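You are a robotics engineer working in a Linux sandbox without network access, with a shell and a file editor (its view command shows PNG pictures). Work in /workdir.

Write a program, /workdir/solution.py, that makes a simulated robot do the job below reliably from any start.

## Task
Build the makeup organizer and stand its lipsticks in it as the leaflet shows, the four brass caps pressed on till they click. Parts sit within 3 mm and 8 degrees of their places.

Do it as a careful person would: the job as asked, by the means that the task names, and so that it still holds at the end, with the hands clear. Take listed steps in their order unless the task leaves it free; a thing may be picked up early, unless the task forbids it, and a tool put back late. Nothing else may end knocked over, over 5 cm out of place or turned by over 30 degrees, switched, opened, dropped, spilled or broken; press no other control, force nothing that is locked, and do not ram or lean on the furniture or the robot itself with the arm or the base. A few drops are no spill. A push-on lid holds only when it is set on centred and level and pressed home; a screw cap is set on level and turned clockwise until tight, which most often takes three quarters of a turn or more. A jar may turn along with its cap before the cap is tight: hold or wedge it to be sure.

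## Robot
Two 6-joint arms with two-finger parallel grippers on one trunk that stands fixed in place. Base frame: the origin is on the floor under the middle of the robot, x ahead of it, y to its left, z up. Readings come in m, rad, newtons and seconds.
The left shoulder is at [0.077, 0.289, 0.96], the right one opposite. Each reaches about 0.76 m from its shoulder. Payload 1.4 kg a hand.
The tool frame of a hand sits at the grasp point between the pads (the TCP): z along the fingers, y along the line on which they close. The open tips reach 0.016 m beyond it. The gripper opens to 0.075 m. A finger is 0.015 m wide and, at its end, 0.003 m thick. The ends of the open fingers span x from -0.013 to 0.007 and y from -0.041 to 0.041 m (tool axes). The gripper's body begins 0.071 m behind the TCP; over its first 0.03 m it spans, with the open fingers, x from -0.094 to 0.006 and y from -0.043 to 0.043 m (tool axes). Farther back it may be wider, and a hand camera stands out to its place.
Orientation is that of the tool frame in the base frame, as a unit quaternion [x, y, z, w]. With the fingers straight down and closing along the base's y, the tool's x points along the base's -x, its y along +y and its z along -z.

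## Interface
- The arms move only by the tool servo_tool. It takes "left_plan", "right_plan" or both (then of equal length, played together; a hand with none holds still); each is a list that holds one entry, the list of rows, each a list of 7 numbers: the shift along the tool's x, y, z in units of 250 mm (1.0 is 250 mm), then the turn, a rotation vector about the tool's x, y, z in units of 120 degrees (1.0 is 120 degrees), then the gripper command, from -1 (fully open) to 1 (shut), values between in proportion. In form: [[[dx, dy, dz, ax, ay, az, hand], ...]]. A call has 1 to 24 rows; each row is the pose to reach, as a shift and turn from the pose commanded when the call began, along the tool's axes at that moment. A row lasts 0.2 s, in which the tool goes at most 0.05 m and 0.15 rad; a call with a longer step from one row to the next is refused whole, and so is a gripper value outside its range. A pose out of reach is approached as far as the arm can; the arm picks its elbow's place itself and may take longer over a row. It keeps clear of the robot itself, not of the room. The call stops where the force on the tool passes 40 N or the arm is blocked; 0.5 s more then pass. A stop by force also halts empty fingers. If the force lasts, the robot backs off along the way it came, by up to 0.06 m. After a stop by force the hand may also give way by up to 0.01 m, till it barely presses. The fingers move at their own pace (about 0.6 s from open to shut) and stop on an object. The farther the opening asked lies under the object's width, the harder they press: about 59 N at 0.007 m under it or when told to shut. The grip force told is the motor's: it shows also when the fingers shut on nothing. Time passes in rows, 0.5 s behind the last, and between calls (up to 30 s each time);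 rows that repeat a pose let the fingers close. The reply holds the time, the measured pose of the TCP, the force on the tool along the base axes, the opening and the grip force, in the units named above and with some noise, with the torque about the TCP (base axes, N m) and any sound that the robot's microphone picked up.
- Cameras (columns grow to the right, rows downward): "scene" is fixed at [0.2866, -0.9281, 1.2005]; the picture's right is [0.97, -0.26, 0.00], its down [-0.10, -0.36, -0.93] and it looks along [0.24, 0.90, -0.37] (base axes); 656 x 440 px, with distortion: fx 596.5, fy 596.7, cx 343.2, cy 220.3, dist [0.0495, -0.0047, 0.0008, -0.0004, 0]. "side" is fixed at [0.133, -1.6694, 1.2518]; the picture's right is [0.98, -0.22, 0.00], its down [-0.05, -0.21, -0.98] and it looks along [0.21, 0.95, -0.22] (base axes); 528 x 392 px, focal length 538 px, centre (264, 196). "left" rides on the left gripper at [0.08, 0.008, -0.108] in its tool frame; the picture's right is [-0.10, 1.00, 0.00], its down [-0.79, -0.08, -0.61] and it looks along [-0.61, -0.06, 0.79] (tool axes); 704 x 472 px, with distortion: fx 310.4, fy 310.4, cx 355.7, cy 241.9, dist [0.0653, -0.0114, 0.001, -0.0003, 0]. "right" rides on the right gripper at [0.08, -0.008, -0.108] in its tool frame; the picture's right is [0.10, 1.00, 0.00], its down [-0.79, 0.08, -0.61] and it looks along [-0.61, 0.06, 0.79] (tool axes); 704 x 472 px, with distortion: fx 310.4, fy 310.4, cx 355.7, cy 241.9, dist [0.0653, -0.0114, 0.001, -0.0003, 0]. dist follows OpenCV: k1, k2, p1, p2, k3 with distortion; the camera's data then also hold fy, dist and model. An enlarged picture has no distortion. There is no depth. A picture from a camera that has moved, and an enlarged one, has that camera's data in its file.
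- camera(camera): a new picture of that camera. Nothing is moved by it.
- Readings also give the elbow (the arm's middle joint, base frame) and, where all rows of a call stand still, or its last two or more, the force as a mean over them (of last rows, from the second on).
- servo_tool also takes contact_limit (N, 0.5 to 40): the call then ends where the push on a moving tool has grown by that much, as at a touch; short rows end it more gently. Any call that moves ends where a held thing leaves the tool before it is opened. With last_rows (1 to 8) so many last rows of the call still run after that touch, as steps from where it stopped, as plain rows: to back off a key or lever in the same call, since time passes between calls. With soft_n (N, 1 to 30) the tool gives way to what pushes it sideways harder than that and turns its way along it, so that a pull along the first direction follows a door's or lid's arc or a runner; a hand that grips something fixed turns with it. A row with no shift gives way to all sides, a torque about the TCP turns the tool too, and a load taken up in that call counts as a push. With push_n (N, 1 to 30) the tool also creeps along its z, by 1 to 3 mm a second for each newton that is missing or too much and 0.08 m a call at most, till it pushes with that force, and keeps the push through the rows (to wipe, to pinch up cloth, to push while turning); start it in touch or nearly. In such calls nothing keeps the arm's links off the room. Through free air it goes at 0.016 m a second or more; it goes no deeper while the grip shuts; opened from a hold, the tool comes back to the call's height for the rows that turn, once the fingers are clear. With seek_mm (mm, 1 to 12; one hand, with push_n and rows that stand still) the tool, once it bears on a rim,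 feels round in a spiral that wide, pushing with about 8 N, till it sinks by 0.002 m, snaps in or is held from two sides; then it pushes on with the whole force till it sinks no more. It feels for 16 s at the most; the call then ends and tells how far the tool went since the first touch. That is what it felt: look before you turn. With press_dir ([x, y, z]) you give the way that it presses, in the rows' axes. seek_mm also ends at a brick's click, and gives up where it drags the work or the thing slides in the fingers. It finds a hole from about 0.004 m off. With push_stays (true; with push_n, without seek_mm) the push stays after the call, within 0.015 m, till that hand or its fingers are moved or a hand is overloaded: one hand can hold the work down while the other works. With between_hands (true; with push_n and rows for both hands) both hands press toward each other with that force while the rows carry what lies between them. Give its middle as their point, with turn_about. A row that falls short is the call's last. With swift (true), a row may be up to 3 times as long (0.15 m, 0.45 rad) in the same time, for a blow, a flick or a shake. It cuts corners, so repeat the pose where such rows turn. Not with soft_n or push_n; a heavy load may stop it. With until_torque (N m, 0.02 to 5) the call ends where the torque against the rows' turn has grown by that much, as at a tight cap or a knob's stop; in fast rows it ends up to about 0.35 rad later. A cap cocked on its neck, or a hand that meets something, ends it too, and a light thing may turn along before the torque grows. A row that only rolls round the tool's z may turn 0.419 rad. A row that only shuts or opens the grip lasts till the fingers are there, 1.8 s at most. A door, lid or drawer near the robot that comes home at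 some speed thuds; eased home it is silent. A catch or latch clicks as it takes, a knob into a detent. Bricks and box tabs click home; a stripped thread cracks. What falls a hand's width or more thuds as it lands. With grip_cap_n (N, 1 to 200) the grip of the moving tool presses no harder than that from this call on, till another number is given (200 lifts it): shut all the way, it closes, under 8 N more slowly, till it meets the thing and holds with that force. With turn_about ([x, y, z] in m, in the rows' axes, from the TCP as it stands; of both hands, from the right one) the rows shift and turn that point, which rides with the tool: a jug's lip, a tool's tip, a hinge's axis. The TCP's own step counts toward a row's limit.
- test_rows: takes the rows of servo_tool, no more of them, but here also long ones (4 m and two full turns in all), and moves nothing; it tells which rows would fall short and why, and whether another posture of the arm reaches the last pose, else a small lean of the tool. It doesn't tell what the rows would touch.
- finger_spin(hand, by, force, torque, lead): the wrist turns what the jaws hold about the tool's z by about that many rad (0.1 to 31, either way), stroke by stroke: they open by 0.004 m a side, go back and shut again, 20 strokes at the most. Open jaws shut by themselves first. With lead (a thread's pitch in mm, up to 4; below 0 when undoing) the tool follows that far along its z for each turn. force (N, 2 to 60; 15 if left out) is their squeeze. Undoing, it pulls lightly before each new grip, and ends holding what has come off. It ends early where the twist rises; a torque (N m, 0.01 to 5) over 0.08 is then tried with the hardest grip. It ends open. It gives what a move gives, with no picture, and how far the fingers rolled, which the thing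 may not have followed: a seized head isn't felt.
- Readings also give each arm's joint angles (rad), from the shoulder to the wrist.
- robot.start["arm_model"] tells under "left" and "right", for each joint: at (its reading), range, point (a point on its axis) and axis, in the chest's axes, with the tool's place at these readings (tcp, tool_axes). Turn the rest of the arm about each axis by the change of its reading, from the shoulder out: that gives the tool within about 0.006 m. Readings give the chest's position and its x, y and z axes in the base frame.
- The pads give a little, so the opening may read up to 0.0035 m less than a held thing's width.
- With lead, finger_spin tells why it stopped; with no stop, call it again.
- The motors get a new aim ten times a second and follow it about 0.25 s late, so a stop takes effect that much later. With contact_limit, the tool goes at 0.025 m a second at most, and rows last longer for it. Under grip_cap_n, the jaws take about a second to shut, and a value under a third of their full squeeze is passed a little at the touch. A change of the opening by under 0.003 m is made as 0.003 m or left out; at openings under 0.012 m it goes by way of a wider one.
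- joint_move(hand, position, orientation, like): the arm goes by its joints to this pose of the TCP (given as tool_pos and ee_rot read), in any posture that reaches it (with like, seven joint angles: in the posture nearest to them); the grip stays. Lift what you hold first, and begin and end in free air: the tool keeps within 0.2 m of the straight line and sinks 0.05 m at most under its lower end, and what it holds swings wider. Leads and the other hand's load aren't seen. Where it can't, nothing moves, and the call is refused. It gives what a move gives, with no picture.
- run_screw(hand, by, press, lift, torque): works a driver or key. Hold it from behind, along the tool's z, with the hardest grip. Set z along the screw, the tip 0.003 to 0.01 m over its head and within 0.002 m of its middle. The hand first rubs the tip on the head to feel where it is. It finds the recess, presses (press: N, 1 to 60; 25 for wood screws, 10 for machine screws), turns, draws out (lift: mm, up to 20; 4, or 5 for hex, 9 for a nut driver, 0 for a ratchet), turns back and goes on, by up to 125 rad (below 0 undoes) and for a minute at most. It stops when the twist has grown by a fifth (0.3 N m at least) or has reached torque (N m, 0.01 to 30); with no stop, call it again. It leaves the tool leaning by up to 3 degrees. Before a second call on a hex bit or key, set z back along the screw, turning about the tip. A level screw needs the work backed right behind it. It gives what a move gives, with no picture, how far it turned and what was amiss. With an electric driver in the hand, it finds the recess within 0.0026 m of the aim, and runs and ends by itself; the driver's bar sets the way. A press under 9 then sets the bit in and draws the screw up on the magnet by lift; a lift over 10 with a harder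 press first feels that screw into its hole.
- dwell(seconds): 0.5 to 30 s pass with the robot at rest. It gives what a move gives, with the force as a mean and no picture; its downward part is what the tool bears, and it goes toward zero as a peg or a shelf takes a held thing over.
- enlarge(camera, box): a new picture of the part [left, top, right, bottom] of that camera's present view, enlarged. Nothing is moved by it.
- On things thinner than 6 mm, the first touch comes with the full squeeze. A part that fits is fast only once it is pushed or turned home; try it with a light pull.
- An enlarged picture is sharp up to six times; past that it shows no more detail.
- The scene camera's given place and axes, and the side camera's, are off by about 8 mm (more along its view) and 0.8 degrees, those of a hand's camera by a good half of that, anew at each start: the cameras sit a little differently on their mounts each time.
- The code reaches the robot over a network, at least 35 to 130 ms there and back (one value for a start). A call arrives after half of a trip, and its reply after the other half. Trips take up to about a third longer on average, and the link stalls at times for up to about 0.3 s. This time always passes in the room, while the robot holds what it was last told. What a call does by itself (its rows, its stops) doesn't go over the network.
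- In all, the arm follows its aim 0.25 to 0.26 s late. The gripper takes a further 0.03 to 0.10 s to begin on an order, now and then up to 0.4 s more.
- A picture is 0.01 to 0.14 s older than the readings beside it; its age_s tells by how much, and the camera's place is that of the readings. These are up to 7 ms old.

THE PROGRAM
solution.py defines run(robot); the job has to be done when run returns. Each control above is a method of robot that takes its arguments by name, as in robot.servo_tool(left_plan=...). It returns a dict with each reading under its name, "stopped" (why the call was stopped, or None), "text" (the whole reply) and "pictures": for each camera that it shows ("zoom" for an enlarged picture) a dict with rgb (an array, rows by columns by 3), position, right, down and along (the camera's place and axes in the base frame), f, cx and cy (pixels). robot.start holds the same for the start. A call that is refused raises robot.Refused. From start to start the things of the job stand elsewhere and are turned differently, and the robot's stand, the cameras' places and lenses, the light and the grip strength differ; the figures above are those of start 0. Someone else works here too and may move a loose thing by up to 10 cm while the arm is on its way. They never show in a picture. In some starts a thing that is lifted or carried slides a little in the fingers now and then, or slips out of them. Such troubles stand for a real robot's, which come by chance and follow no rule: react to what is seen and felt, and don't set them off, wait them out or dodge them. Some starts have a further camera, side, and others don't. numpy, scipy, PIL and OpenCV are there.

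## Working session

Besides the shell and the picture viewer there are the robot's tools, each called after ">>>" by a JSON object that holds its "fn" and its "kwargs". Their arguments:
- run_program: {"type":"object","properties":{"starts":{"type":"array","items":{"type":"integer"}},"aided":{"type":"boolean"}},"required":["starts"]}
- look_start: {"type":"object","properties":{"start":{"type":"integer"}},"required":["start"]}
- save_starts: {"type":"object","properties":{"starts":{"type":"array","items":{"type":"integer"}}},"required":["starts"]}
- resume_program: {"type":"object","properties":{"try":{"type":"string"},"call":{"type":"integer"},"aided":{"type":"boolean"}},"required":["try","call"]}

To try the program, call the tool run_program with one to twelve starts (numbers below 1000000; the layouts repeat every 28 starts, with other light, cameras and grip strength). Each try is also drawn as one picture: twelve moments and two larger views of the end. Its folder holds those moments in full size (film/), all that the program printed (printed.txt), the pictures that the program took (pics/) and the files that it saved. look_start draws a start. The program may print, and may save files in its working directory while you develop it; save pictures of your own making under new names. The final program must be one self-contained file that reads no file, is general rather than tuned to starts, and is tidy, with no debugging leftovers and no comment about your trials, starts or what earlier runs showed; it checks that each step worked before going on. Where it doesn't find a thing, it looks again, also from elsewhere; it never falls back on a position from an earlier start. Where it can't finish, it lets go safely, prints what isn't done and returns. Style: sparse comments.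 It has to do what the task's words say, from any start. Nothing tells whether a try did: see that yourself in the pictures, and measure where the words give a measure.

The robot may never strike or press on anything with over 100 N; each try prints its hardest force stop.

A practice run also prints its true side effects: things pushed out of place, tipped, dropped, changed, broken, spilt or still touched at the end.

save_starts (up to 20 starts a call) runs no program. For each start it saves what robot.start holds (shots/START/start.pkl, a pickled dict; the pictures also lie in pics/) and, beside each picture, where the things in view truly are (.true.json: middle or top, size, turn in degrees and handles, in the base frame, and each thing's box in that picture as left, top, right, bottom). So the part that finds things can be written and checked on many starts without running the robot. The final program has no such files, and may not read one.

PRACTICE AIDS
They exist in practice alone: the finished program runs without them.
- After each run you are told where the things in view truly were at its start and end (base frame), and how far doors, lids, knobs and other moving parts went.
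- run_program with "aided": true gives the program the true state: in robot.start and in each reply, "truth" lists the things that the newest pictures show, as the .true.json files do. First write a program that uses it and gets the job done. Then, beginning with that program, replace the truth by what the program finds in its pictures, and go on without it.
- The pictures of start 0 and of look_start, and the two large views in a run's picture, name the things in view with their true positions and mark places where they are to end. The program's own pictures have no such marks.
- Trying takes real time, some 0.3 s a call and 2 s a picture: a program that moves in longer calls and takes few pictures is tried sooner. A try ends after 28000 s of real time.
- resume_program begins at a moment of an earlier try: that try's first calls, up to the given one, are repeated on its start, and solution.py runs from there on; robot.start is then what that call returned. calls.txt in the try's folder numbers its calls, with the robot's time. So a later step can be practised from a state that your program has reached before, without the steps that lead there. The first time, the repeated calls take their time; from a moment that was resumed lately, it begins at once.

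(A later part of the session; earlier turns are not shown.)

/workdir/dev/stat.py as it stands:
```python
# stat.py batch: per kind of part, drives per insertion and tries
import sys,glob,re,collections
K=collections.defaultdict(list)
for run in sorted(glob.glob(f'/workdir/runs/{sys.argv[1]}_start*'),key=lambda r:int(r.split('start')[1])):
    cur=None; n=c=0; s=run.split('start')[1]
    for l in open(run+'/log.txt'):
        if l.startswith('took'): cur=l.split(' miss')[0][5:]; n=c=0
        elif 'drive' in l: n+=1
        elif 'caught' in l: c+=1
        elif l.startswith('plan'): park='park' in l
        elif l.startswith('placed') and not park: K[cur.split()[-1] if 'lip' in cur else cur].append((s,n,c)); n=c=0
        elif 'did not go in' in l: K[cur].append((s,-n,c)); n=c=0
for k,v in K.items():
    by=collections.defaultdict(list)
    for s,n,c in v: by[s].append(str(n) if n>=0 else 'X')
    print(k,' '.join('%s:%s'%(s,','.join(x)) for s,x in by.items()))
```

>>> {"fn": "run_program", "kwargs": {"starts": [164,165,166,167,168,169,170,171,172,173,174,175], "aided": true}}

```text
start 164: the program ran to its end; ended at 1560 s after 825 calls; force stops 0; side effects: none; picture: runs/035_start164/film.png
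truly, at the start (base frame, m): organizer base middle [0.601, 0.016, 0.78], turned -175.0 degrees; bamboo wall panel middle [0.533, -0.203, 0.773], turned -86.0 degrees; bamboo wall panel middle [0.537, -0.248, 0.773], turned -86.0 degrees; bamboo wall panel middle [0.54, -0.293, 0.773], turned -86.0 degrees; organizer deck middle [0.626, 0.354, 0.755], turned -86.0 degrees; small pink drawer middle [0.468, 0.459, 0.763], turned 15.0 degrees; small pink drawer middle [0.437, 0.295, 0.763], turned -93.0 degrees; long divider middle [0.71, -0.194, 0.762], turned -11.0 degrees; short divider middle [0.543, -0.332, 0.762], turned -86.0 degrees; short divider middle [0.546, -0.372, 0.762], turned -86.0 degrees; framed mirror panel middle [0.749, -0.202, 0.8], turned -101.0 degrees; green brush cup middle [0.619, -0.125, 0.777], turned -70.0 degrees; red lipstick tube middle [0.39, -0.053, 0.778], turned -168.0 degrees; purple lipstick tube middle [0.377, -0.292, 0.778], turned 72.0 degrees; orange lipstick tube middle [0.423, 0.142, 0.778], turned -42.0 degrees; brass rod cap middle [0.48, 0.156, 0.747], turned -18.0 degrees
truly, at the end (base frame, m): organizer base middle [0.46, -0.032, 0.78], turned -92.0 degrees; bamboo wall panel middle [0.464, 0.068, 0.776], turned -92.0 degrees; bamboo wall panel middle [0.461, -0.032, 0.776], turned -92.0 degrees; bamboo wall panel middle [0.457, -0.132, 0.776], turned -92.0 degrees; organizer deck middle [0.461, -0.031, 0.819], turned -92.0 degrees; small pink drawer middle [0.457, 0.017, 0.777], turned -92.0 degrees; small pink drawer middle [0.453, -0.083, 0.777], turned -92.0 degrees; long divider middle [0.448, 0.011, 0.829], turned -2.0 degrees; short divider middle [0.448, -0.003, 0.829], turned -92.0 degrees; short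 divider middle [0.449, 0.026, 0.829], turned -92.0 degrees; framed mirror panel middle [0.507, -0.032, 0.867], turned -92.0 degrees; green brush cup middle [0.447, -0.088, 0.849], turned 2.0 degrees; red lipstick tube middle [0.434, 0.041, 0.85], turned 7.0 degrees; purple lipstick tube middle [0.434, 0.013, 0.85], turned 39.0 degrees; orange lipstick tube middle [0.432, -0.018, 0.85], turned -30.0 degrees; brass rod cap middle [0.415, 0.092, 0.819], turned -110.0 degrees
The organizer is built.

start 165: the program ran to its end; ended at 2131 s after 1364 calls; force stops 0; side effects: none; picture: runs/035_start165/film.png
truly, at the start (base frame, m): organizer base middle [0.575, 0.028, 0.78], turned -87.0 degrees; bamboo wall panel middle [0.525, -0.16, 0.773], turned -90.0 degrees; bamboo wall panel middle [0.525, -0.205, 0.773], turned -90.0 degrees; bamboo wall panel middle [0.525, -0.25, 0.773], turned -90.0 degrees; organizer deck middle [0.742, 0.429, 0.755], turned 155.0 degrees; small pink drawer middle [0.484, 0.499, 0.763], turned -167.0 degrees; small pink drawer middle [0.422, 0.3, 0.763], turned -72.0 degrees; long divider middle [0.686, -0.125, 0.762], turned -2.0 degrees; short divider middle [0.525, -0.29, 0.762], turned -90.0 degrees; short divider middle [0.525, -0.33, 0.762], turned -90.0 degrees; framed mirror panel middle [0.726, -0.126, 0.8], turned -92.0 degrees; green brush cup middle [0.651, -0.448, 0.777], turned -152.0 degrees; red lipstick tube middle [0.429, -0.064, 0.778], turned -16.0 degrees; purple lipstick tube middle [0.382, -0.27, 0.778], turned 41.0 degrees; orange lipstick tube middle [0.444, 0.098, 0.778], turned 95.0 degrees; brass rod cap middle [0.396, 0.214, 0.747], turned 21.0 degrees
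truly, at the end (base frame, m): organizer base middle [0.472, 0.011, 0.78], turned -86.0 degrees; bamboo wall panel middle [0.465, 0.111, 0.776], turned -86.0 degrees; bamboo wall panel middle [0.472, 0.011, 0.776], turned -86.0 degrees; bamboo wall panel middle [0.479, -0.089, 0.776], turned -86.0 degrees; organizer deck middle [0.472, 0.01, 0.819], turned -86.0 degrees; small pink drawer middle [0.47, -0.038, 0.777], turned -86.0 degrees; small pink drawer middle [0.463, 0.062, 0.777], turned -86.0 degrees; long divider middle [0.455, 0.052, 0.829], turned 4.0 degrees; short divider middle [0.455, 0.067, 0.829], turned -86.0 degrees; short divider middle [0.457, 0.037, 0.829], turned -86.0 degrees; framed mirror panel middle [0.518, 0.013, 0.867], turned -86.0 degrees; green brush cup middle [0.464, -0.048, 0.849], turned -157.0 degrees; red lipstick tube middle [0.44, 0.079, 0.85], turned -3.0 degrees; purple lipstick tube middle [0.441, 0.05, 0.85], turned 172.0 degrees; orange lipstick tube middle [0.443, 0.022, 0.85], turned 143.0 degrees; brass rod cap middle [0.513, 0.136, 0.819], turned -127.0 degrees
Trouble: the wall has moved
Trouble: the cap is not where it was
Trouble: the cap did not go in
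Trouble: the cap did not go in
Trouble: the cap is not where it was
Trouble: no free route for the left arm
The organizer is built.

start 166: the program ran to its end; ended at 3009 s after 1555 calls; force stops 0; side effects: none; picture: runs/035_start166/film.png
truly, at the start (base frame, m): organizer base middle [0.541, 0.021, 0.78], turned -93.0 degrees; bamboo wall panel middle [0.486, -0.159, 0.773], turned -84.0 degrees; bamboo wall panel middle [0.49, -0.204, 0.773], turned -84.0 degrees; bamboo wall panel middle [0.495, -0.248, 0.773], turned -84.0 degrees; organizer deck middle [0.57, 0.355, 0.755], turned -90.0 degrees; small pink drawer middle [0.367, 0.345, 0.763], turned 164.0 degrees; small pink drawer middle [0.379, 0.088, 0.763], turned 28.0 degrees; long divider middle [0.619, -0.256, 0.762], turned -12.0 degrees; short divider middle [0.499, -0.288, 0.762], turned -84.0 degrees; short divider middle [0.504, -0.328, 0.762], turned -84.0 degrees; framed mirror panel middle [0.658, -0.265, 0.8], turned -102.0 degrees; green brush cup middle [0.439, -0.435, 0.777], turned 174.0 degrees; red lipstick tube middle [0.428, 0.243, 0.778], turned -18.0 degrees; purple lipstick tube middle [0.443, 0.2, 0.778], turned -95.0 degrees; orange lipstick tube middle [0.456, 0.315, 0.778], turned 178.0 degrees; brass rod cap middle [0.338, -0.372, 0.747], turned -124.0 degrees
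truly, at the end (base frame, m): organizer base middle [0.463, 0.02, 0.78], turned -76.0 degrees; bamboo wall panel middle [0.437, 0.117, 0.776], turned -76.0 degrees; bamboo wall panel middle [0.463, 0.019, 0.776], turned -75.0 degrees; bamboo wall panel middle [0.488, -0.077, 0.776], turned -75.0 degrees; organizer deck middle [0.462, 0.02, 0.819], turned -76.0 degrees; small pink drawer middle [0.445, 0.066, 0.777], turned -76.0 degrees; small pink drawer middle [0.471, -0.031, 0.777], turned -75.0 degrees; long divider middle [0.438, 0.057, 0.829], turned 15.0 degrees; short divider middle [0.435, 0.071, 0.829], turned -75.0 degrees; short divider middle [0.442, 0.043, 0.829], turned -77.0 degrees; framed mirror panel middle [0.507, 0.032, 0.867], turned -76.0 degrees; green brush cup middle [0.465, -0.039, 0.849], turned -67.0 degrees; red lipstick tube middle [0.425, 0.053, 0.85], turned 35.0 degrees; purple lipstick tube middle [0.443, 0.2, 0.778], turned -95.0 degrees; orange lipstick tube middle [0.431, 0.026, 0.85], turned 109.0 degrees; brass rod cap middle [0.481, 0.15, 0.819], turned 12.0 degrees
Trouble: a part is not to be found
Trouble: a part is not to be found
Trouble: a part is not to be found
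Trouble: a part is not to be found
Trouble: a part is not to be found
Trouble: a part is not to be found
Trouble: a part is not to be found
Trouble: a part is not to be found
Trouble: a part is not to be found
Trouble: a part is not to be found
Trouble: a part is not to be found
Trouble: a part is not to be found
Trouble: a part is not to be found
Trouble: a part is not to be found
Trouble: a part is not to be found
Not done: red lipstick

start 167: the program ran to its end; ended at 1444 s after 797 calls; force stops 0; side effects: none; picture: runs/035_start167/film.png
truly, at the start (base frame, m): organizer base middle [0.541, -0.086, 0.78], turned -80.0 degrees; bamboo wall panel middle [0.479, -0.287, 0.773], turned -99.0 degrees; bamboo wall panel middle [0.471, -0.332, 0.773], turned -99.0 degrees; bamboo wall panel middle [0.464, -0.376, 0.773], turned -99.0 degrees; organizer deck middle [0.65, 0.316, 0.755], turned -98.0 degrees; small pink drawer middle [0.471, 0.363, 0.763], turned -44.0 degrees; small pink drawer middle [0.381, 0.197, 0.763], turned -69.0 degrees; long divider middle [0.591, -0.332, 0.762], turned -29.0 degrees; short divider middle [0.458, -0.416, 0.762], turned -99.0 degrees; short divider middle [0.451, -0.455, 0.762], turned -99.0 degrees; framed mirror panel middle [0.626, -0.352, 0.8], turned -119.0 degrees; green brush cup middle [0.337, -0.409, 0.777], turned 90.0 degrees; red lipstick tube middle [0.38, 0.05, 0.778], turned -99.0 degrees; purple lipstick tube middle [0.383, -0.015, 0.778], turned 138.0 degrees; orange lipstick tube middle [0.384, -0.118, 0.778], turned -82.0 degrees; brass rod cap middle [0.371, -0.283, 0.747], turned 109.0 degrees
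truly, at the end (base frame, m): organizer base middle [0.466, -0.097, 0.78], turned -99.0 degrees; bamboo wall panel middle [0.483, 0.002, 0.776], turned -99.0 degrees; bamboo wall panel middle [0.45, -0.196, 0.776], turned -99.0 degrees; bamboo wall panel middle [0.466, -0.097, 0.776], turned -99.0 degrees; organizer deck middle [0.467, -0.097, 0.819], turned -99.0 degrees; small pink drawer middle [0.469, -0.048, 0.777], turned -99.0 degrees; small pink drawer middle [0.453, -0.147, 0.777], turned -99.0 degrees; long divider middle [0.46, -0.054, 0.829], turned -9.0 degrees; short divider middle [0.462, -0.04, 0.829], turned -99.0 degrees; short divider middle [0.457, -0.068, 0.829], turned -99.0 degrees; framed mirror panel middle [0.512, -0.105, 0.867], turned -99.0 degrees; green brush cup middle [0.446, -0.152, 0.849], turned -144.0 degrees; red lipstick tube middle [0.45, -0.023, 0.85], turned -64.0 degrees; purple lipstick tube middle [0.445, -0.052, 0.85], turned 177.0 degrees; orange lipstick tube middle [0.44, -0.08, 0.85], turned 177.0 degrees; brass rod cap middle [0.535, 0.015, 0.819], turned -172.0 degrees
The organizer is built.

start 168: the program ran to its end; ended at 1469 s after 798 calls; force stops 0; side effects: none; picture: runs/035_start168/film.png
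truly, at the start (base frame, m): organizer base middle [0.602, -0.023, 0.78], turned -78.0 degrees; bamboo wall panel middle [0.464, -0.219, 0.773], turned -83.0 degrees; bamboo wall panel middle [0.469, -0.264, 0.773], turned -83.0 degrees; bamboo wall panel middle [0.475, -0.309, 0.773], turned -83.0 degrees; organizer deck middle [0.642, 0.331, 0.755], turned -94.0 degrees; small pink drawer middle [0.47, 0.469, 0.763], turned -10.0 degrees; small pink drawer middle [0.457, 0.236, 0.763], turned 124.0 degrees; long divider middle [0.641, -0.252, 0.762], turned -3.0 degrees; short divider middle [0.48, -0.348, 0.762], turned -83.0 degrees; short divider middle [0.485, -0.388, 0.762], turned -83.0 degrees; framed mirror panel middle [0.681, -0.254, 0.8], turned -93.0 degrees; green brush cup middle [0.612, -0.446, 0.777], turned 54.0 degrees; red lipstick tube middle [0.451, 0.023, 0.778], turned -92.0 degrees; purple lipstick tube middle [0.43, 0.079, 0.778], turned 45.0 degrees; orange lipstick tube middle [0.459, -0.099, 0.778], turned -102.0 degrees; brass rod cap middle [0.411, -0.007, 0.747], turned -62.0 degrees
truly, at the end (base frame, m): organizer base middle [0.453, -0.017, 0.78], turned -84.0 degrees; bamboo wall panel middle [0.463, -0.117, 0.776], turned -85.0 degrees; bamboo wall panel middle [0.453, -0.017, 0.776], turned -84.0 degrees; bamboo wall panel middle [0.443, 0.083, 0.776], turned -84.0 degrees; organizer deck middle [0.453, -0.018, 0.819], turned -84.0 degrees; small pink drawer middle [0.443, 0.033, 0.777], turned -84.0 degrees; small pink drawer middle [0.452, -0.066, 0.777], turned -84.0 degrees; long divider middle [0.435, 0.023, 0.829], turned 6.0 degrees; short divider middle [0.433, 0.038, 0.829], turned -84.0 degrees; short divider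 middle [0.436, 0.009, 0.829], turned -84.0 degrees; framed mirror panel middle [0.498, -0.013, 0.867], turned -84.0 degrees; green brush cup middle [0.447, -0.076, 0.849], turned 60.0 degrees; red lipstick tube middle [0.418, 0.048, 0.85], turned -113.0 degrees; purple lipstick tube middle [0.421, 0.021, 0.85], turned 10.0 degrees; orange lipstick tube middle [0.423, -0.007, 0.85], turned 24.0 degrees; brass rod cap middle [0.391, 0.099, 0.819], turned -147.0 degrees
The organizer is built.

start 169: the program ran to its end; ended at 1451 s after 782 calls; force stops 0; side effects: none; picture: runs/035_start169/film.png
truly, at the start (base frame, m): organizer base middle [0.552, 0.17, 0.78], turned 4.0 degrees; bamboo wall panel middle [0.491, -0.121, 0.773], turned -88.0 degrees; bamboo wall panel middle [0.492, -0.166, 0.773], turned -88.0 degrees; bamboo wall panel middle [0.494, -0.211, 0.773], turned -88.0 degrees; organizer deck middle [0.612, 0.42, 0.755], turned -89.0 degrees; small pink drawer middle [0.44, 0.547, 0.763], turned 116.0 degrees; small pink drawer middle [0.42, 0.353, 0.763], turned -112.0 degrees; long divider middle [0.595, -0.128, 0.762], turned 1.0 degrees; short divider middle [0.495, -0.251, 0.762], turned -88.0 degrees; short divider middle [0.497, -0.291, 0.762], turned -88.0 degrees; framed mirror panel middle [0.635, -0.128, 0.8], turned -89.0 degrees; green brush cup middle [0.401, -0.368, 0.777], turned -6.0 degrees; red lipstick tube middle [0.333, 0.185, 0.778], turned 152.0 degrees; purple lipstick tube middle [0.761, -0.158, 0.778], turned 45.0 degrees; orange lipstick tube middle [0.47, -0.003, 0.778], turned 120.0 degrees; brass rod cap middle [0.547, 0.002, 0.747], turned 107.0 degrees
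truly, at the end (base frame, m): organizer base middle [0.452, 0.069, 0.78], turned -87.0 degrees; bamboo wall panel middle [0.447, 0.169, 0.776], turned -87.0 degrees; bamboo wall panel middle [0.452, 0.069, 0.776], turned -87.0 degrees; bamboo wall panel middle [0.457, -0.031, 0.776], turned -87.0 degrees; organizer deck middle [0.452, 0.069, 0.819], turned -87.0 degrees; small pink drawer middle [0.45, 0.02, 0.777], turned -87.0 degrees; small pink drawer middle [0.444, 0.118, 0.777], turned -87.0 degrees; long divider middle [0.436, 0.109, 0.829], turned 3.0 degrees; short divider middle [0.436, 0.095, 0.829], turned -87.0 degrees; short divider middle [0.434, 0.124, 0.829], turned -87.0 degrees; framed mirror panel middle [0.497, 0.071, 0.867], turned -87.0 degrees; green brush cup middle [0.443, 0.01, 0.849], turned -54.0 degrees; red lipstick tube middle [0.419, 0.137, 0.85], turned -174.0 degrees; purple lipstick tube middle [0.421, 0.107, 0.85], turned 108.0 degrees; orange lipstick tube middle [0.423, 0.08, 0.85], turned 31.0 degrees; brass rod cap middle [0.396, 0.188, 0.819], turned 27.0 degrees
Trouble: the cap is not where it was
Trouble: the wall has moved
The organizer is built.

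start 170: the program ran to its end; ended at 1809 s after 1018 calls; force stops 0; side effects: none; picture: runs/035_start170/film.png
truly, at the start (base frame, m): organizer base middle [0.536, 0.067, 0.78], turned 177.0 degrees; bamboo wall panel middle [0.521, -0.049, 0.773], turned -91.0 degrees; bamboo wall panel middle [0.521, -0.094, 0.773], turned -91.0 degrees; bamboo wall panel middle [0.52, -0.139, 0.773], turned -91.0 degrees; organizer deck middle [0.642, 0.336, 0.755], turned -87.0 degrees; small pink drawer middle [0.531, 0.586, 0.763], turned 87.0 degrees; small pink drawer middle [0.43, 0.408, 0.763], turned -57.0 degrees; long divider middle [0.64, -0.156, 0.762], turned -27.0 degrees; short divider middle [0.52, -0.179, 0.762], turned -91.0 degrees; short divider middle [0.519, -0.219, 0.762], turned -91.0 degrees; framed mirror panel middle [0.676, -0.174, 0.8], turned -117.0 degrees; green brush cup middle [0.508, -0.351, 0.777], turned 83.0 degrees; red lipstick tube middle [0.526, 0.302, 0.778], turned 31.0 degrees; purple lipstick tube middle [0.373, -0.099, 0.778], turned -54.0 degrees; orange lipstick tube middle [0.43, -0.053, 0.778], turned 18.0 degrees; brass rod cap middle [0.529, 0.186, 0.747], turned -133.0 degrees
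truly, at the end (base frame, m): organizer base middle [0.504, 0.052, 0.78], turned 168.0 degrees; bamboo wall panel middle [0.504, 0.052, 0.776], turned -13.0 degrees; bamboo wall panel middle [0.603, 0.03, 0.776], turned -12.0 degrees; bamboo wall panel middle [0.406, 0.073, 0.776], turned -12.0 degrees; organizer deck middle [0.504, 0.052, 0.819], turned 168.0 degrees; small pink drawer middle [0.555, 0.046, 0.777], turned 168.0 degrees; small pink drawer middle [0.457, 0.068, 0.777], turned 167.0 degrees; long divider middle [0.548, 0.056, 0.829], turned -102.0 degrees; short divider middle [0.534, 0.06, 0.829], turned -12.0 degrees; short divider middle [0.562, 0.054, 0.829], turned -13.0 degrees; framed mirror panel middle [0.494, 0.007, 0.867], turned 168.0 degrees; green brush cup middle [0.45, 0.076, 0.849], turned 74.0 degrees; red lipstick tube middle [0.577, 0.064, 0.85], turned 140.0 degrees; purple lipstick tube middle [0.551, 0.07, 0.85], turned -120.0 degrees; orange lipstick tube middle [0.523, 0.076, 0.85], turned -136.0 degrees; brass rod cap middle [0.375, 0.029, 0.819], turned 169.0 degrees
Trouble: the red lipstick has moved
The organizer is built.

start 171: the program ran to its end; ended at 1951 s after 1053 calls; force stops 0; side effects: none; picture: runs/035_start171/film.png
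truly, at the start (base frame, m): organizer base middle [0.613, 0.073, 0.78], turned 91.0 degrees; bamboo wall panel middle [0.537, -0.136, 0.773], turned -93.0 degrees; bamboo wall panel middle [0.535, -0.181, 0.773], turned -93.0 degrees; bamboo wall panel middle [0.532, -0.226, 0.773], turned -93.0 degrees; organizer deck middle [0.655, 0.446, 0.755], turned -111.0 degrees; small pink drawer middle [0.414, 0.497, 0.763], turned 114.0 degrees; small pink drawer middle [0.426, 0.343, 0.763], turned -72.0 degrees; long divider middle [0.647, -0.203, 0.762], turned -6.0 degrees; short divider middle [0.53, -0.266, 0.762], turned -93.0 degrees; short divider middle [0.527, -0.306, 0.762], turned -93.0 degrees; framed mirror panel middle [0.686, -0.207, 0.8], turned -96.0 degrees; green brush cup middle [0.553, -0.417, 0.777], turned -126.0 degrees; red lipstick tube middle [0.416, 0.011, 0.778], turned -129.0 degrees; purple lipstick tube middle [0.5, -0.077, 0.778], turned 142.0 degrees; orange lipstick tube middle [0.376, 0.068, 0.778], turned 128.0 degrees; brass rod cap middle [0.429, 0.202, 0.747], turned 149.0 degrees
truly, at the end (base frame, m): organizer base middle [0.53, 0.063, 0.78], turned -166.0 degrees; bamboo wall panel middle [0.531, 0.063, 0.776], turned 14.0 degrees; bamboo wall panel middle [0.628, 0.087, 0.776], turned 14.0 degrees; bamboo wall panel middle [0.433, 0.039, 0.776], turned 14.0 degrees; organizer deck middle [0.53, 0.063, 0.819], turned -166.0 degrees; small pink drawer middle [0.482, 0.056, 0.777], turned -166.0 degrees; small pink drawer middle [0.579, 0.081, 0.777], turned -166.0 degrees; long divider middle [0.567, 0.087, 0.829], turned -75.0 degrees; short divider middle [0.553, 0.083, 0.829], turned 16.0 degrees; short divider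 middle [0.582, 0.09, 0.829], turned 16.0 degrees; framed mirror panel middle [0.541, 0.018, 0.867], turned -166.0 degrees; green brush cup middle [0.471, 0.061, 0.849], turned -36.0 degrees; red lipstick tube middle [0.59, 0.108, 0.85], turned -4.0 degrees; purple lipstick tube middle [0.563, 0.101, 0.85], turned -171.0 degrees; orange lipstick tube middle [0.536, 0.092, 0.85], turned 99.0 degrees; brass rod cap middle [0.4, 0.082, 0.819], turned -30.0 degrees
Trouble: no way to move the short divider
The organizer is built.

start 172: the program ran to its end; ended at 1456 s after 787 calls; force stops 0; side effects: none; picture: runs/035_start172/film.png
truly, at the start (base frame, m): organizer base middle [0.575, -0.045, 0.78], turned -179.0 degrees; bamboo wall panel middle [0.48, -0.28, 0.773], turned -98.0 degrees; bamboo wall panel middle [0.474, -0.324, 0.773], turned -98.0 degrees; bamboo wall panel middle [0.468, -0.369, 0.773], turned -98.0 degrees; organizer deck middle [0.647, 0.326, 0.755], turned -87.0 degrees; small pink drawer middle [0.473, 0.416, 0.763], turned 69.0 degrees; small pink drawer middle [0.477, 0.216, 0.763], turned -107.0 degrees; long divider middle [0.655, -0.296, 0.762], turned 5.0 degrees; short divider middle [0.463, -0.409, 0.762], turned -98.0 degrees; short divider middle [0.458, -0.448, 0.762], turned -98.0 degrees; framed mirror panel middle [0.695, -0.292, 0.8], turned -85.0 degrees; green brush cup middle [0.761, -0.457, 0.777], turned 18.0 degrees; red lipstick tube middle [0.496, -0.185, 0.778], turned -178.0 degrees; purple lipstick tube middle [0.38, -0.415, 0.778], turned -145.0 degrees; orange lipstick tube middle [0.575, 0.087, 0.778], turned 148.0 degrees; brass rod cap middle [0.559, -0.231, 0.747], turned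 141.0 degrees
truly, at the end (base frame, m): organizer base middle [0.437, -0.098, 0.78], turned -103.0 degrees; bamboo wall panel middle [0.438, -0.098, 0.776], turned -103.0 degrees; bamboo wall panel middle [0.46, 0.0, 0.776], turned -103.0 degrees; bamboo wall panel middle [0.415, -0.196, 0.776], turned -103.0 degrees; organizer deck middle [0.437, -0.097, 0.819], turned -103.0 degrees; small pink drawer middle [0.421, -0.146, 0.777], turned -103.0 degrees; small pink drawer middle [0.444, -0.047, 0.777], turned -104.0 degrees; long divider middle [0.433, -0.054, 0.829], turned -13.0 degrees; short divider middle [0.436, -0.039, 0.829], turned -103.0 degrees; short divider middle [0.429, -0.067, 0.829], turned -103.0 degrees; framed mirror panel middle [0.482, -0.107, 0.867], turned -103.0 degrees; green brush cup middle [0.412, -0.15, 0.849], turned -2.0 degrees; red lipstick tube middle [0.427, -0.02, 0.85], turned -140.0 degrees; purple lipstick tube middle [0.419, -0.05, 0.85], turned -176.0 degrees; orange lipstick tube middle [0.411, -0.078, 0.85], turned -152.0 degrees; brass rod cap middle [0.417, 0.032, 0.819], turned 158.0 degrees
Trouble: the drawer is not shut
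The organizer is built.

start 173: the program ran to its end; ended at 1868 s after 1014 calls; force stops 0; side effects: none; picture: runs/035_start173/film.png
truly, at the start (base frame, m): organizer base middle [0.602, 0.145, 0.78], turned -75.0 degrees; bamboo wall panel middle [0.52, -0.098, 0.773], turned -80.0 degrees; bamboo wall panel middle [0.528, -0.142, 0.773], turned -80.0 degrees; bamboo wall panel middle [0.535, -0.187, 0.773], turned -80.0 degrees; organizer deck middle [0.711, 0.55, 0.755], turned -176.0 degrees; small pink drawer middle [0.426, 0.543, 0.763], turned -134.0 degrees; small pink drawer middle [0.462, 0.397, 0.763], turned -99.0 degrees; long divider middle [0.674, -0.09, 0.762], turned -9.0 degrees; short divider middle [0.542, -0.226, 0.762], turned -80.0 degrees; short divider middle [0.549, -0.265, 0.762], turned -80.0 degrees; framed mirror panel middle [0.714, -0.096, 0.8], turned -99.0 degrees; green brush cup middle [0.683, -0.258, 0.777], turned -153.0 degrees; red lipstick tube middle [0.395, 0.023, 0.778], turned 150.0 degrees; purple lipstick tube middle [0.466, 0.096, 0.778], turned 103.0 degrees; orange lipstick tube middle [0.467, 0.171, 0.778], turned 75.0 degrees; brass rod cap middle [0.391, -0.232, 0.747], turned -91.0 degrees
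truly, at the end (base frame, m): organizer base middle [0.474, 0.075, 0.78], turned -75.0 degrees; bamboo wall panel middle [0.474, 0.075, 0.776], turned -75.0 degrees; bamboo wall panel middle [0.449, 0.172, 0.776], turned -76.0 degrees; bamboo wall panel middle [0.499, -0.021, 0.776], turned -75.0 degrees; organizer deck middle [0.474, 0.075, 0.819], turned -75.0 degrees; small pink drawer middle [0.482, 0.025, 0.777], turned -75.0 degrees; small pink drawer middle [0.456, 0.124, 0.777], turned -75.0 degrees; long divider middle [0.45, 0.112, 0.829], turned 15.0 degrees; short divider middle [0.446, 0.126, 0.829], turned -75.0 degrees; short divider middle [0.454, 0.098, 0.829], turned -75.0 degrees; framed mirror panel middle [0.519, 0.086, 0.867], turned -75.0 degrees; green brush cup middle [0.477, 0.016, 0.849], turned -135.0 degrees; red lipstick tube middle [0.43, 0.136, 0.85], turned 141.0 degrees; purple lipstick tube middle [0.437, 0.109, 0.85], turned 103.0 degrees; orange lipstick tube middle [0.444, 0.081, 0.85], turned -75.0 degrees; brass rod cap middle [0.456, -0.055, 0.819], turned 14.0 degrees
Trouble: the drawer is not where it was
Trouble: no free route for the left arm
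The organizer is built.

start 174: the program ran to its end; ended at 1698 s after 894 calls; force stops 0; side effects: none; picture: runs/035_start174/film.png
truly, at the start (base frame, m): organizer base middle [0.639, -0.079, 0.78], turned -94.0 degrees; bamboo wall panel middle [0.482, -0.265, 0.773], turned -72.0 degrees; bamboo wall panel middle [0.496, -0.308, 0.773], turned -72.0 degrees; bamboo wall panel middle [0.509, -0.35, 0.773], turned -72.0 degrees; organizer deck middle [0.644, 0.308, 0.755], turned 74.0 degrees; small pink drawer middle [0.45, 0.25, 0.763], turned 26.0 degrees; small pink drawer middle [0.471, -0.018, 0.763], turned -116.0 degrees; long divider middle [0.726, -0.404, 0.762], turned -17.0 degrees; short divider middle [0.522, -0.388, 0.762], turned -72.0 degrees; short divider middle [0.534, -0.426, 0.762], turned -72.0 degrees; framed mirror panel middle [0.764, -0.416, 0.8], turned -107.0 degrees; green brush cup middle [0.718, -0.542, 0.777], turned -164.0 degrees; red lipstick tube middle [0.509, -0.188, 0.778], turned 49.0 degrees; purple lipstick tube middle [0.426, -0.155, 0.778], turned -170.0 degrees; orange lipstick tube middle [0.754, -0.164, 0.778], turned 51.0 degrees; brass rod cap middle [0.499, -0.523, 0.747], turned -30.0 degrees
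truly, at the end (base frame, m): organizer base middle [0.494, -0.047, 0.78], turned -86.0 degrees; bamboo wall panel middle [0.501, -0.146, 0.776], turned -86.0 degrees; bamboo wall panel middle [0.494, -0.047, 0.776], turned -86.0 degrees; bamboo wall panel middle [0.486, 0.053, 0.776], turned -86.0 degrees; organizer deck middle [0.494, -0.047, 0.819], turned -86.0 degrees; small pink drawer middle [0.485, 0.003, 0.777], turned -86.0 degrees; small pink drawer middle [0.492, -0.097, 0.777], turned -86.0 degrees; long divider middle [0.477, -0.005, 0.829], turned 4.0 degrees; short divider middle [0.477, 0.01, 0.829], turned -86.0 degrees; short divider middle [0.478, -0.019, 0.829], turned -86.0 degrees; framed mirror panel middle [0.54, -0.043, 0.867], turned -86.0 degrees; green brush cup middle [0.487, -0.106, 0.849], turned -99.0 degrees; red lipstick tube middle [0.462, 0.022, 0.85], turned 97.0 degrees; purple lipstick tube middle [0.464, -0.006, 0.85], turned -72.0 degrees; orange lipstick tube middle [0.465, -0.035, 0.85], turned 116.0 degrees; brass rod cap middle [0.552, -0.165, 0.819], turned -11.0 degrees
Trouble: the drawer is not shut
The organizer is built.

start 175: the program ran to its end; ended at 1853 s after 954 calls; force stops 0; side effects: none; picture: runs/035_start175/film.png
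truly, at the start (base frame, m): organizer base middle [0.559, 0.158, 0.78], turned -99.0 degrees; bamboo wall panel middle [0.471, -0.054, 0.773], turned -86.0 degrees; bamboo wall panel middle [0.474, -0.098, 0.773], turned -86.0 degrees; bamboo wall panel middle [0.477, -0.143, 0.773], turned -86.0 degrees; organizer deck middle [0.598, 0.498, 0.755], turned -75.0 degrees; small pink drawer middle [0.403, 0.544, 0.763], turned 121.0 degrees; small pink drawer middle [0.422, 0.392, 0.763], turned 4.0 degrees; long divider middle [0.597, -0.111, 0.762], turned -4.0 degrees; short divider middle [0.48, -0.183, 0.762], turned -86.0 degrees; short divider middle [0.482, -0.223, 0.762], turned -86.0 degrees; framed mirror panel middle [0.637, -0.113, 0.8], turned -94.0 degrees; green brush cup middle [0.327, -0.036, 0.777], turned 20.0 degrees; red lipstick tube middle [0.375, 0.053, 0.778], turned -56.0 degrees; purple lipstick tube middle [0.311, 0.145, 0.778], turned 149.0 degrees; orange lipstick tube middle [0.43, 0.118, 0.778], turned 70.0 degrees; brass rod cap middle [0.67, -0.034, 0.747], turned 142.0 degrees
truly, at the end (base frame, m): organizer base middle [0.434, 0.063, 0.78], turned 172.0 degrees; bamboo wall panel middle [0.336, 0.077, 0.776], turned 172.0 degrees; bamboo wall panel middle [0.533, 0.049, 0.776], turned 172.0 degrees; bamboo wall panel middle [0.435, 0.063, 0.776], turned 172.0 degrees; organizer deck middle [0.434, 0.064, 0.819], turned 172.0 degrees; small pink drawer middle [0.485, 0.061, 0.777], turned 172.0 degrees; small pink drawer middle [0.387, 0.075, 0.777], turned 172.0 degrees; long divider middle [0.478, 0.071, 0.829], turned -98.0 degrees; short divider middle [0.464, 0.074, 0.829], turned -11.0 degrees; short divider middle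 [0.492, 0.07, 0.829], turned -8.0 degrees; framed mirror panel middle [0.428, 0.019, 0.867], turned 172.0 degrees; green brush cup middle [0.378, 0.085, 0.849], turned 38.0 degrees; red lipstick tube middle [0.508, 0.082, 0.85], turned 46.0 degrees; purple lipstick tube middle [0.478, 0.086, 0.85], turned 84.0 degrees; orange lipstick tube middle [0.452, 0.089, 0.85], turned -15.0 degrees; brass rod cap middle [0.548, -0.003, 0.819], turned 73.0 degrees
Trouble: the drawer is not shut
Trouble: the drawer is not shut
Trouble: the mirror rack has moved
Trouble: the red lipstick has moved
The organizer is built.
Not done: the mirror's rack is not back in its place.
```

```bash
cd /workdir; python dev/final.py 035; python dev/stat.py 035 | cut -c1-220; grep -h "END rack" runs/035_*/log.txt | tr '\n' ' '
```

```text
035_start164 cup -1.6 1.0 849 t0 | deck -1.0 1.0 819 y0 t0 | drawer 1.2 0.2 777 y0 t0 | drawer 1.1 0.7 777 y0 t0 | mirror -1.6 1.0 867 y0 t0 | purple -2.1 0.8 850 t0 | short -1.0 1.0 829 y0 t0 | short -1.2 1.0 829 y0 t0
035_start165 drawer -1.3 -0.0 777 y0 t0 | drawer -1.5 -0.0 777 y0 t0 | mirror 1.2 0.0 867 y0 t0 | red 0.8 1.2 850 t0 | short 0.6 0.9 829 y0 t2
035_start166 drawer 1.4 0.8 777 y1 t0 | drawer 1.0 -0.9 777 y0 t0 | long 0.1 -1.3 829 y1 t0 | orange -0.5 -1.2 850 t0 | red 29.7 -0.5 850 t0 | wall -0.4 -1.8 776 y0 t0
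035_start167 drawer 1.4 0.4 777 y0 t0 | drawer 1.1 0.7 777 y0 t0 | long 0.5 1.3 829 y0 t0 | short 0.4 0.6 829 y0 t2 | short 0.7 1.1 829 y0 t0 | wall -0.4 1.3 776 y0 t0
035_start168 drawer -1.4 -0.7 777 y0 t0 | drawer -0.8 0.7 777 y0 t0 | red 2.6 0.4 850 t0
035_start169 drawer -1.2 0.8 777 y0 t0 | drawer 0.6 -0.0 777 y0 t0 | long 1.2 0.1 829 y0 t0 | purple 2.4 -0.6 850 t0 | red 1.3 -1.0 850 t0 | short 0.5 -1.1 829 y0 t0
035_start170 cap -0.6 1.5 819 t0 | drawer -0.7 -0.5 777 y-1 t0 | drawer -1.1 0.7 777 y0 t0 | red 2.0 1.5 850 t0 | wall -1.4 0.9 776 y0 t0
035_start171 drawer -1.7 0.6 777 y0 t0 | drawer -1.9 -0.2 777 y0 t0 | orange 0.3 1.7 850 t0 | red 1.8 -0.7 850 t0 | short -0.6 0.4 829 y2 t2
035_start172 cap -0.2 1.3 819 t0 | cup -1.7 -0.7 849 t0 | drawer 0.4 0.6 777 y0 t0 | drawer -1.3 0.7 777 y-1 t0 | mirror -1.4 -0.1 867 y0 t0 | orange -0.5 -1.4 850 t0 | red -2.9 1.1 850 t0
035_start173 cap -1.1 -1.0 819 t0 | drawer 0.4 0.2 777 y0 t0 | drawer -2.0 0.7 777 y0 t0 | purple -0.4 1.5 850 t0 | red 0.6 1.7 850 t0
035_start174 drawer -0.3 -0.1 777 y0 t0 | drawer -0.5 -0.1 777 y0 t0 | purple -1.0 1.3 850 t0 | red -0.2 1.3 850 t0 | short -1.4 -0.0 829 y0 t0 | short -1.6 1.0 829 y0 t0
035_start175 cup 0.5 -2.0 849 t0 | drawer -1.8 0.1 777 y0 t0 | drawer -0.8 0.3 777 y0 t0 | mirror -0.2 -1.6 867 y0 t0 | purple 1.6 -0.5 850 t0 | short -0.6 -1.1 829 y-3 t0
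wall 164:30,13,5 165:8,10,5 166:12,14,6 167:5,4,5 168:12,12,5 169:5,5,10 170:13,13,17 171:22,6,5 172:14,6,5 173:14,5,8,10 174:5,6,5 175:24,5,4
deck 164:3 165:7 166:5 167:4 168:4 169:10 170:4 171:3 172:3 173:4 174:3 175:3
cap 164:2,2,1,2 165:2,2,X,X,3,37,18 166:2,5,2,2 167:6,2,2,2 168:2,2,2,2 169:2,2,2,2 170:2,2,2,7 171:2,2,2,2 172:2,2,2,2 173:2,4,2,7 174:2,1,6,4 175:2,2,2,1
drawer 164:18,9 165:10,10 166:9,11 167:9,10 168:8,8 169:21,9 170:15,15 171:11,11 172:9,19 173:10,30 174:10,10 175:16,24
long divider 164:5 165:8 166:8 167:51 168:12 169:9 170:15,10 171:7 172:20 173:25 174:5 175:14
short divider 164:6,7,6 165:7,5 166:12,11 167:6,16 168:6,7 169:5,8 170:6,8 171:14,20,30 172:7,7 173:6,6 174:6,5 175:6,6
cup 164:4 165:3 166:2 167:3 168:3 169:3 170:3 171:11 172:3 173:5 174:3 175:2
mirror 164:5 165:42 166:4,6 167:5 168:12 169:8,27 170:11 171:11 172:10 173:17 174:10,17 175:10
lipstick 164:5,6,4 165:5,4,4 166:5,4 167:5,5,4,5 168:5,5,5,5 169:4,5,5 170:5,6,5,6,5,5 171:5,4,5,5,4,5 172:5,6,4 173:4,4,4 174:5,5,5,4 175:5,4,6,5
END rack [ -5.02   9.37 -23.28] END rack [-10.93  25.31 -20.34] END rack [-11.17   3.54 -17.47] END rack [ 0.43  0.01 -9.35] END rack [ -8.48 -15.04 -24.49] END rack [  2.5    3.17 -23.8 ] END rack [-10.98   6.26 -24.7 ] END rack [  5.89   8.83 -22.93] END rack [ 12.59  -4.17 -15.84] END rack [-16.18  40.68  23.93] END rack [-12.69  -1.76 -20.59] END rack [ 48.16  94.72 -55.91] 
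```

```bash
cd /workdir; grep -n "guess .*lipstick\|missing\|TROUBLE\|plan .*lipstick\|GIVE\|missed .*lips\|placed .*lips" runs/035_start166/log.txt | cut -c1-160 | head -70
```

```text
30:   guess red lipstick 0.77 [0.45 0.26] 0 True 0.81 89 38
31:   guess purple lipstick 0.63 [0.46 0.21] 0 True 0.75 67 28
32:   guess orange lipstick 0.7 [0.46 0.32] 0 True 0.75 103 40
76:missing []
77:missing []
78:missing []
79:missing []
802:plan purple lipstick left row 5 tilt 20 skew 0 0 cost 0.2 0.2 0.5 seat []
855:   missed red lipstick 1
862:   missed red lipstick 0
864:placed purple lipstick [ 0.18  0.75  0.   -0.   -0.   -0.  ]
913:TROUBLE a part is not to be found 
964:TROUBLE a part is not to be found 
1012:TROUBLE a part is not to be found 
1060:TROUBLE a part is not to be found 
1109:TROUBLE a part is not to be found 
1157:TROUBLE a part is not to be found 
1205:TROUBLE a part is not to be found 
1256:TROUBLE a part is not to be found 
1257:GIVE UP ['red lipstick']
1258:plan orange lipstick left row 4 tilt 10 skew 0 0 cost 0.2 1.4 1.6 seat []
1298:placed orange lipstick [-0.32  0.32  0.08  0.19  0.03 -0.  ]
1433:TROUBLE a part is not to be found 
1484:TROUBLE a part is not to be found 
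1534:TROUBLE a part is not to be found 
1586:TROUBLE a part is not to be found 
1638:TROUBLE a part is not to be found 
1689:TROUBLE a part is not to be found 
1740:TROUBLE a part is not to be found 
1741:GIVE UP ['red lipstick']
```

```bash
cd /workdir; grep -n "purple l\|red lips" runs/035_start166/log.txt | sed 's/^\([0-9]*\): *look \([a-z]*\) .*\(red lips [0-9./]*\).*\(purple l [0-9./]*\).*/\1 \2 \3 \4/' | cut -c1-150 | awk -F: '$1+0<870' | tail -50; sed -n 800,815p runs/035_start166/log.txt | cut -c1-200
```

```text
562 right red lips 0.72/17 purple l 0.46/16
564 right red lips 0.70/18 purple l 0.43/15
567 side red lips 0.75/14 purple l 0.43/16
584 right red lips 0.73/4 purple l 0.53/5
598 right red lips 0.74/41 purple l 0.44/46
599:   faint purple lipstick
623 right red lips 0.69/31 purple l 0.52/32
637 right red lips 0.76/43 purple l 0.42/41
638:   faint purple lipstick
643 scene red lips 0.79/25 purple l 0.34/26
661 right red lips 0.71/44 purple l 0.47/43
662:   faint purple lipstick
678 right red lips 0.69/33 purple l 0.45/27
683 right red lips 0.67/25 purple l 0.42/25
689 side red lips 0.76/15 purple l 0.42/13
696 right red lips 0.70/29 purple l 0.50/28
701 right red lips 0.36/4 purple l 0.28/6
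703 right red lips 0.25/6 purple l 0.45/6
710 right red lips 0.25/4 purple l 0.46/4
720 scene red lips 0.74/9 purple l 0.46/7
725 side red lips 0.80/13 purple l 0.42/13
732 side red lips 0.81/16 purple l 0.41/16
749 right red lips 0.71/20 purple l 0.47/19
774 scene red lips 0.71/34 purple l 0.40/34
782 scene red lips 0.69/32 purple l 0.39/30
802:plan purple lipstick left row 5 tilt 20 skew 0 0 cost 0.2 0.2 0.5 seat []
803 left red lips 0.80/56 purple l 0.44/55
804:   faint purple lipstick
806 left red lips 0.73/55 purple l 0.44/52
807:   faint purple lipstick
809:took purple lipstick miss 1.0 gap 19.5 21.5
811 left red lips 0.12/62 purple l 0.37/84
814:  look left base 0.70/107 deck 0.78/326 drawer 0.49/34 drawer 0.27/17 wall rac 0.83/231 mirror r 0.78/51 wall 0.59/4 wall 0.61/5 short di 0.71/74 
817:  look left base 0.74/62 deck 0.60/330 drawer 0.33/31 short di 0.56/192 short di 0.46/128 long div 0.54/152 mirror 0.41/1 cup 0.24/36 purple l 0.1
820:  look left base 0.78/98 deck 0.76/338 drawer 0.42/15 drawer 0.27/15 wall rac 0.83/208 mirror r 0.74/40 short di 0.76/86 short di 0.57/54 long div
825 scene red lips 0.00/97 purple l 0.37/129
827 side red lips 0.02/30 purple l 0.36/99
830:  look left base 0.40/53 deck 0.63/352 drawer 0.34/33 short di 0.58/191 short di 0.47/120 long div 0.60/157 mirror 0.22/1 cup 0.24/33 purple l 0.3
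833:  look left base 0.75/86 deck 0.74/353 drawer 0.44/15 drawer 0.30/12 wall rac 0.82/230 mirror r 0.74/36 short di 0.76/82 short di 0.56/47 long div
838 scene red lips 0.01/99 purple l 0.35/131
840 side red lips 0.03/44 purple l 0.38/94
850:  look left base 0.63/85 deck 0.72/370 drawer 0.43/14 drawer 0.26/14 wall rac 0.83/217 mirror r 0.54/20 short di 0.75/82 short di 0.70/37 long div
854 right red lips 0.02/67 purple l 0.28/62
855:   missed red lipstick 1
857:  look left base 0.85/51 deck 0.77/324 drawer 0.45/7 drawer 0.45/7 wall rac 0.76/105 mirror r 0.63/43 short di 0.63/67 short di 0.65/29 long div 0
860 right red lips 0.04/71 purple l 0.29/72
862:   missed red lipstick 0
864:placed purple lipstick [ 0.18  0.75  0.   -0.   -0.   -0.  ]
866:  look left base 0.83/186 deck 0.68/256 drawer 0.37/48 drawer 0.34/45 wall rac 0.84/235 mirror r 0.83/76 wall 0.30/6 wall 0.83/5 wall 0.51/7 short
869:  look left base 0.81/7 deck 0.80/347 wall rac 0.91/112 mirror r 0.85/123 short di 0.71/76 short di 0.55/62 long div 0.90/68 mirror 0.91/109 cup 0
placed mirror [ 0.22  0.6   0.1   0.15 -0.06 -0.23]
CHECKPOINT 651  cpu 236 rss 294
plan purple lipstick left row 5 tilt 20 skew 0 0 cost 0.2 0.2 0.5 seat []
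  look left base 0.64/160 deck 0.80/100 wall 0.46/9 short di 0.60/14 short di 0.12/1 long div 0.77/19 red lips 0.80/56 purple l 0.44/55 orange l 0.69/35
   faint purple lipstick
  picture 653
  look left base 0.66/107 deck 0.96/32 wall 0.37/5 red lips 0.73/55 purple l 0.44/52 orange l 0.52/74
   faint purple lipstick
  picture 655
took purple lipstick miss 1.0 gap 19.5 21.5
   in hand [-0.47  0.02 -1.08 -0.01  0.15 -0.17]
  look left base 0.71/148 deck 0.82/62 drawer 0.04/1 wall 0.42/11 short di 0.23/1 long div 0.65/6 red lips 0.12/62 purple l 0.37/84 orange l 0.62/45 cap 0.40/13
  picture 660
   in hand [-0.55  0.03 -1.2  -0.01  0.09 -0.18]
  look left base 0.70/107 deck 0.78/326 drawer 0.49/34 drawer 0.27/17 wall rac 0.83/231 mirror r 0.78/51 wall 0.59/4 wall 0.61/5 short di 0.71/74 short di 0.62/53 long div 0.81/91 mirror 0.76/117 cup 
   faint cap
```

```bash
cd /workdir; grep -n "purple l\|red lips" runs/035_start166/log.txt | python3 -c "
import sys,re
for l in list(sys.stdin)[:45]:
    m=re.findall(r'(?:red lips|purple l) [0-9./]+',l)
    print(l.split()[0],l.split()[2] if 'look' in l else l.strip()[:80],*m)"; sed -n 20,45p runs/035_start166/log.txt | cut -c1-150; ls runs/035_start166/o0* | head -12
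```

```text
30: 30:   guess red lipstick 0.77 [0.45 0.26] 0 True 0.81 89 38
31: 31:   guess purple lipstick 0.63 [0.46 0.21] 0 True 0.75 67 28
45: left red lips 0.78/76 purple l 0.83/61
50: right red lips 0.82/90 purple l 0.73/86
59: right purple l 0.76/44
67: scene red lips 0.73/26 purple l 0.82/39
71: side red lips 0.66/24 purple l 0.68/24
92: right purple l 0.37/29
98: scene red lips 0.92/28 purple l 0.73/85
120: right purple l 0.37/21
147: left red lips 0.72/116 purple l 0.63/94
150: left red lips 0.70/120 purple l 0.72/66
154: left red lips 0.63/70 purple l 0.60/36
157: left red lips 0.73/72 purple l 0.49/20
161: left red lips 0.67/72 purple l 0.54/25
172: left red lips 0.72/146 purple l 0.68/140
174: scene red lips 0.37/2 purple l 0.57/19
189: right red lips 0.71/10 purple l 0.65/109
217: right purple l 0.66/85
268: left red lips 1.00/9 purple l 0.75/23
270: left purple l 0.66/35
284: left red lips 0.85/34 purple l 0.62/71
305: side red lips 0.90/41 purple l 0.38/10
340: side purple l 0.52/21
366: right red lips 0.74/34 purple l 0.53/22
368: right red lips 0.44/35 purple l 0.28/18
370: 370:   refit red lipstick
373: side red lips 0.81/43 purple l 0.65/31
395: right red lips 0.72/125 purple l 0.60/75
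397: right purple l 0.32/34
400: scene red lips 0.84/39 purple l 0.86/47
404: right purple l 0.28/35
407: scene red lips 0.82/44 purple l 0.87/50
420: left red lips 0.71/58 purple l 0.47/18
421: 421:   refit purple lipstick
423: left red lips 0.71/50 purple l 0.59/6
427: left red lips 0.67/53 purple l 0.64/8
463: left red lips 0.74/63 purple l 0.20/28
465: left red lips 0.75/53 purple l 0.27/28
466: 466:   refit purple lipstick
470: right red lips 0.64/23 purple l 0.32/43
476: left red lips 0.65/67 purple l 0.39/67
477: 477:   refit purple lipstick
479: left red lips 0.69/33 purple l 0.46/40
480: 480:   faint purple lipstick
   guess drawer 0.7 [0.4  0.09] -39 False 0.24 316 -39
   sense drawer [  0. -20.] 20
   guess wall rack 0.68 [ 0.51 -0.15] -81 True 0.78 380 173
   guess wall rack 0.67 [ 0.5  -0.23] 80 False 0.56 342 73
   guess wall rack 0.64 [ 0.49 -0.16] -31 False 0.31 245 -9
   guess wall rack 0.59 [ 0.48 -0.24] 14 False 0.14 254 -45
   guess mirror rack 0.43 [0.25 0.07] 163 False 0.3 193 -5
   guess mirror rack 0.4 [0.73 0.18] 102 False 0.19 29 -2
   guess mirror rack 0.39 [0.26 0.  ] 165 False 0.13 336 -57
   guess mirror rack 0.36 [0.71 0.15] 32 False 0.21 111 -8
   guess red lipstick 0.77 [0.45 0.26] 0 True 0.81 89 38
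   guess purple lipstick 0.63 [0.46 0.21] 0 True 0.75 67 28
   guess orange lipstick 0.7 [0.46 0.32] 0 True 0.75 103 40
   guess cap 0.68 [ 0.46 -0.08] 0 True 0.89 24 13
   guess cap 0.6 [ 0.4  -0.29] 0 True 0.85 27 13
   guess cap 0.6 [ 0.4  -0.29] 0 True 0.85 27 13
   guess cap 0.48 [ 0.54 -0.46] 0 True 0.63 21 7
   guess cap 0.49 [ 0.54 -0.46] 0 True 0.65 21 8
  fingers 2 [ 3.18 -0.57 -1.38 -0.12  0.24  0.13]
  look left base 0.94/581 deck 0.94/333 wall rac 0.79/86 wall 0.92/115 wall 0.97/56 wall 0.86/41 short di 0.71/17 cap 0.82/28
  picture 5
   guess mirror rack 0.59 [ 0.9  -0.16] -123 False 0.37 58 1
   guess mirror rack 0.51 [ 0.65 -0.25] -12 True 0.71 298 114
  look left deck 0.87/555
  picture 7
  look left base 0.87/279 deck 0.73/276 drawer 0.71/289 drawer 0.82/111 red lips 0.78/76 purple l 0.83/61 orange l 0.70/69
runs/035_start166/o003.jpg
runs/035_start166/o005.jpg
runs/035_start166/o007.jpg
runs/035_start166/o009.jpg
runs/035_start166/o013.jpg
runs/035_start166/o015.jpg
runs/035_start166/o017.jpg
runs/035_start166/o019.jpg
runs/035_start166/o021.jpg
runs/035_start166/o022.jpg
runs/035_start166/o024.jpg
runs/035_start166/o026.jpg
```

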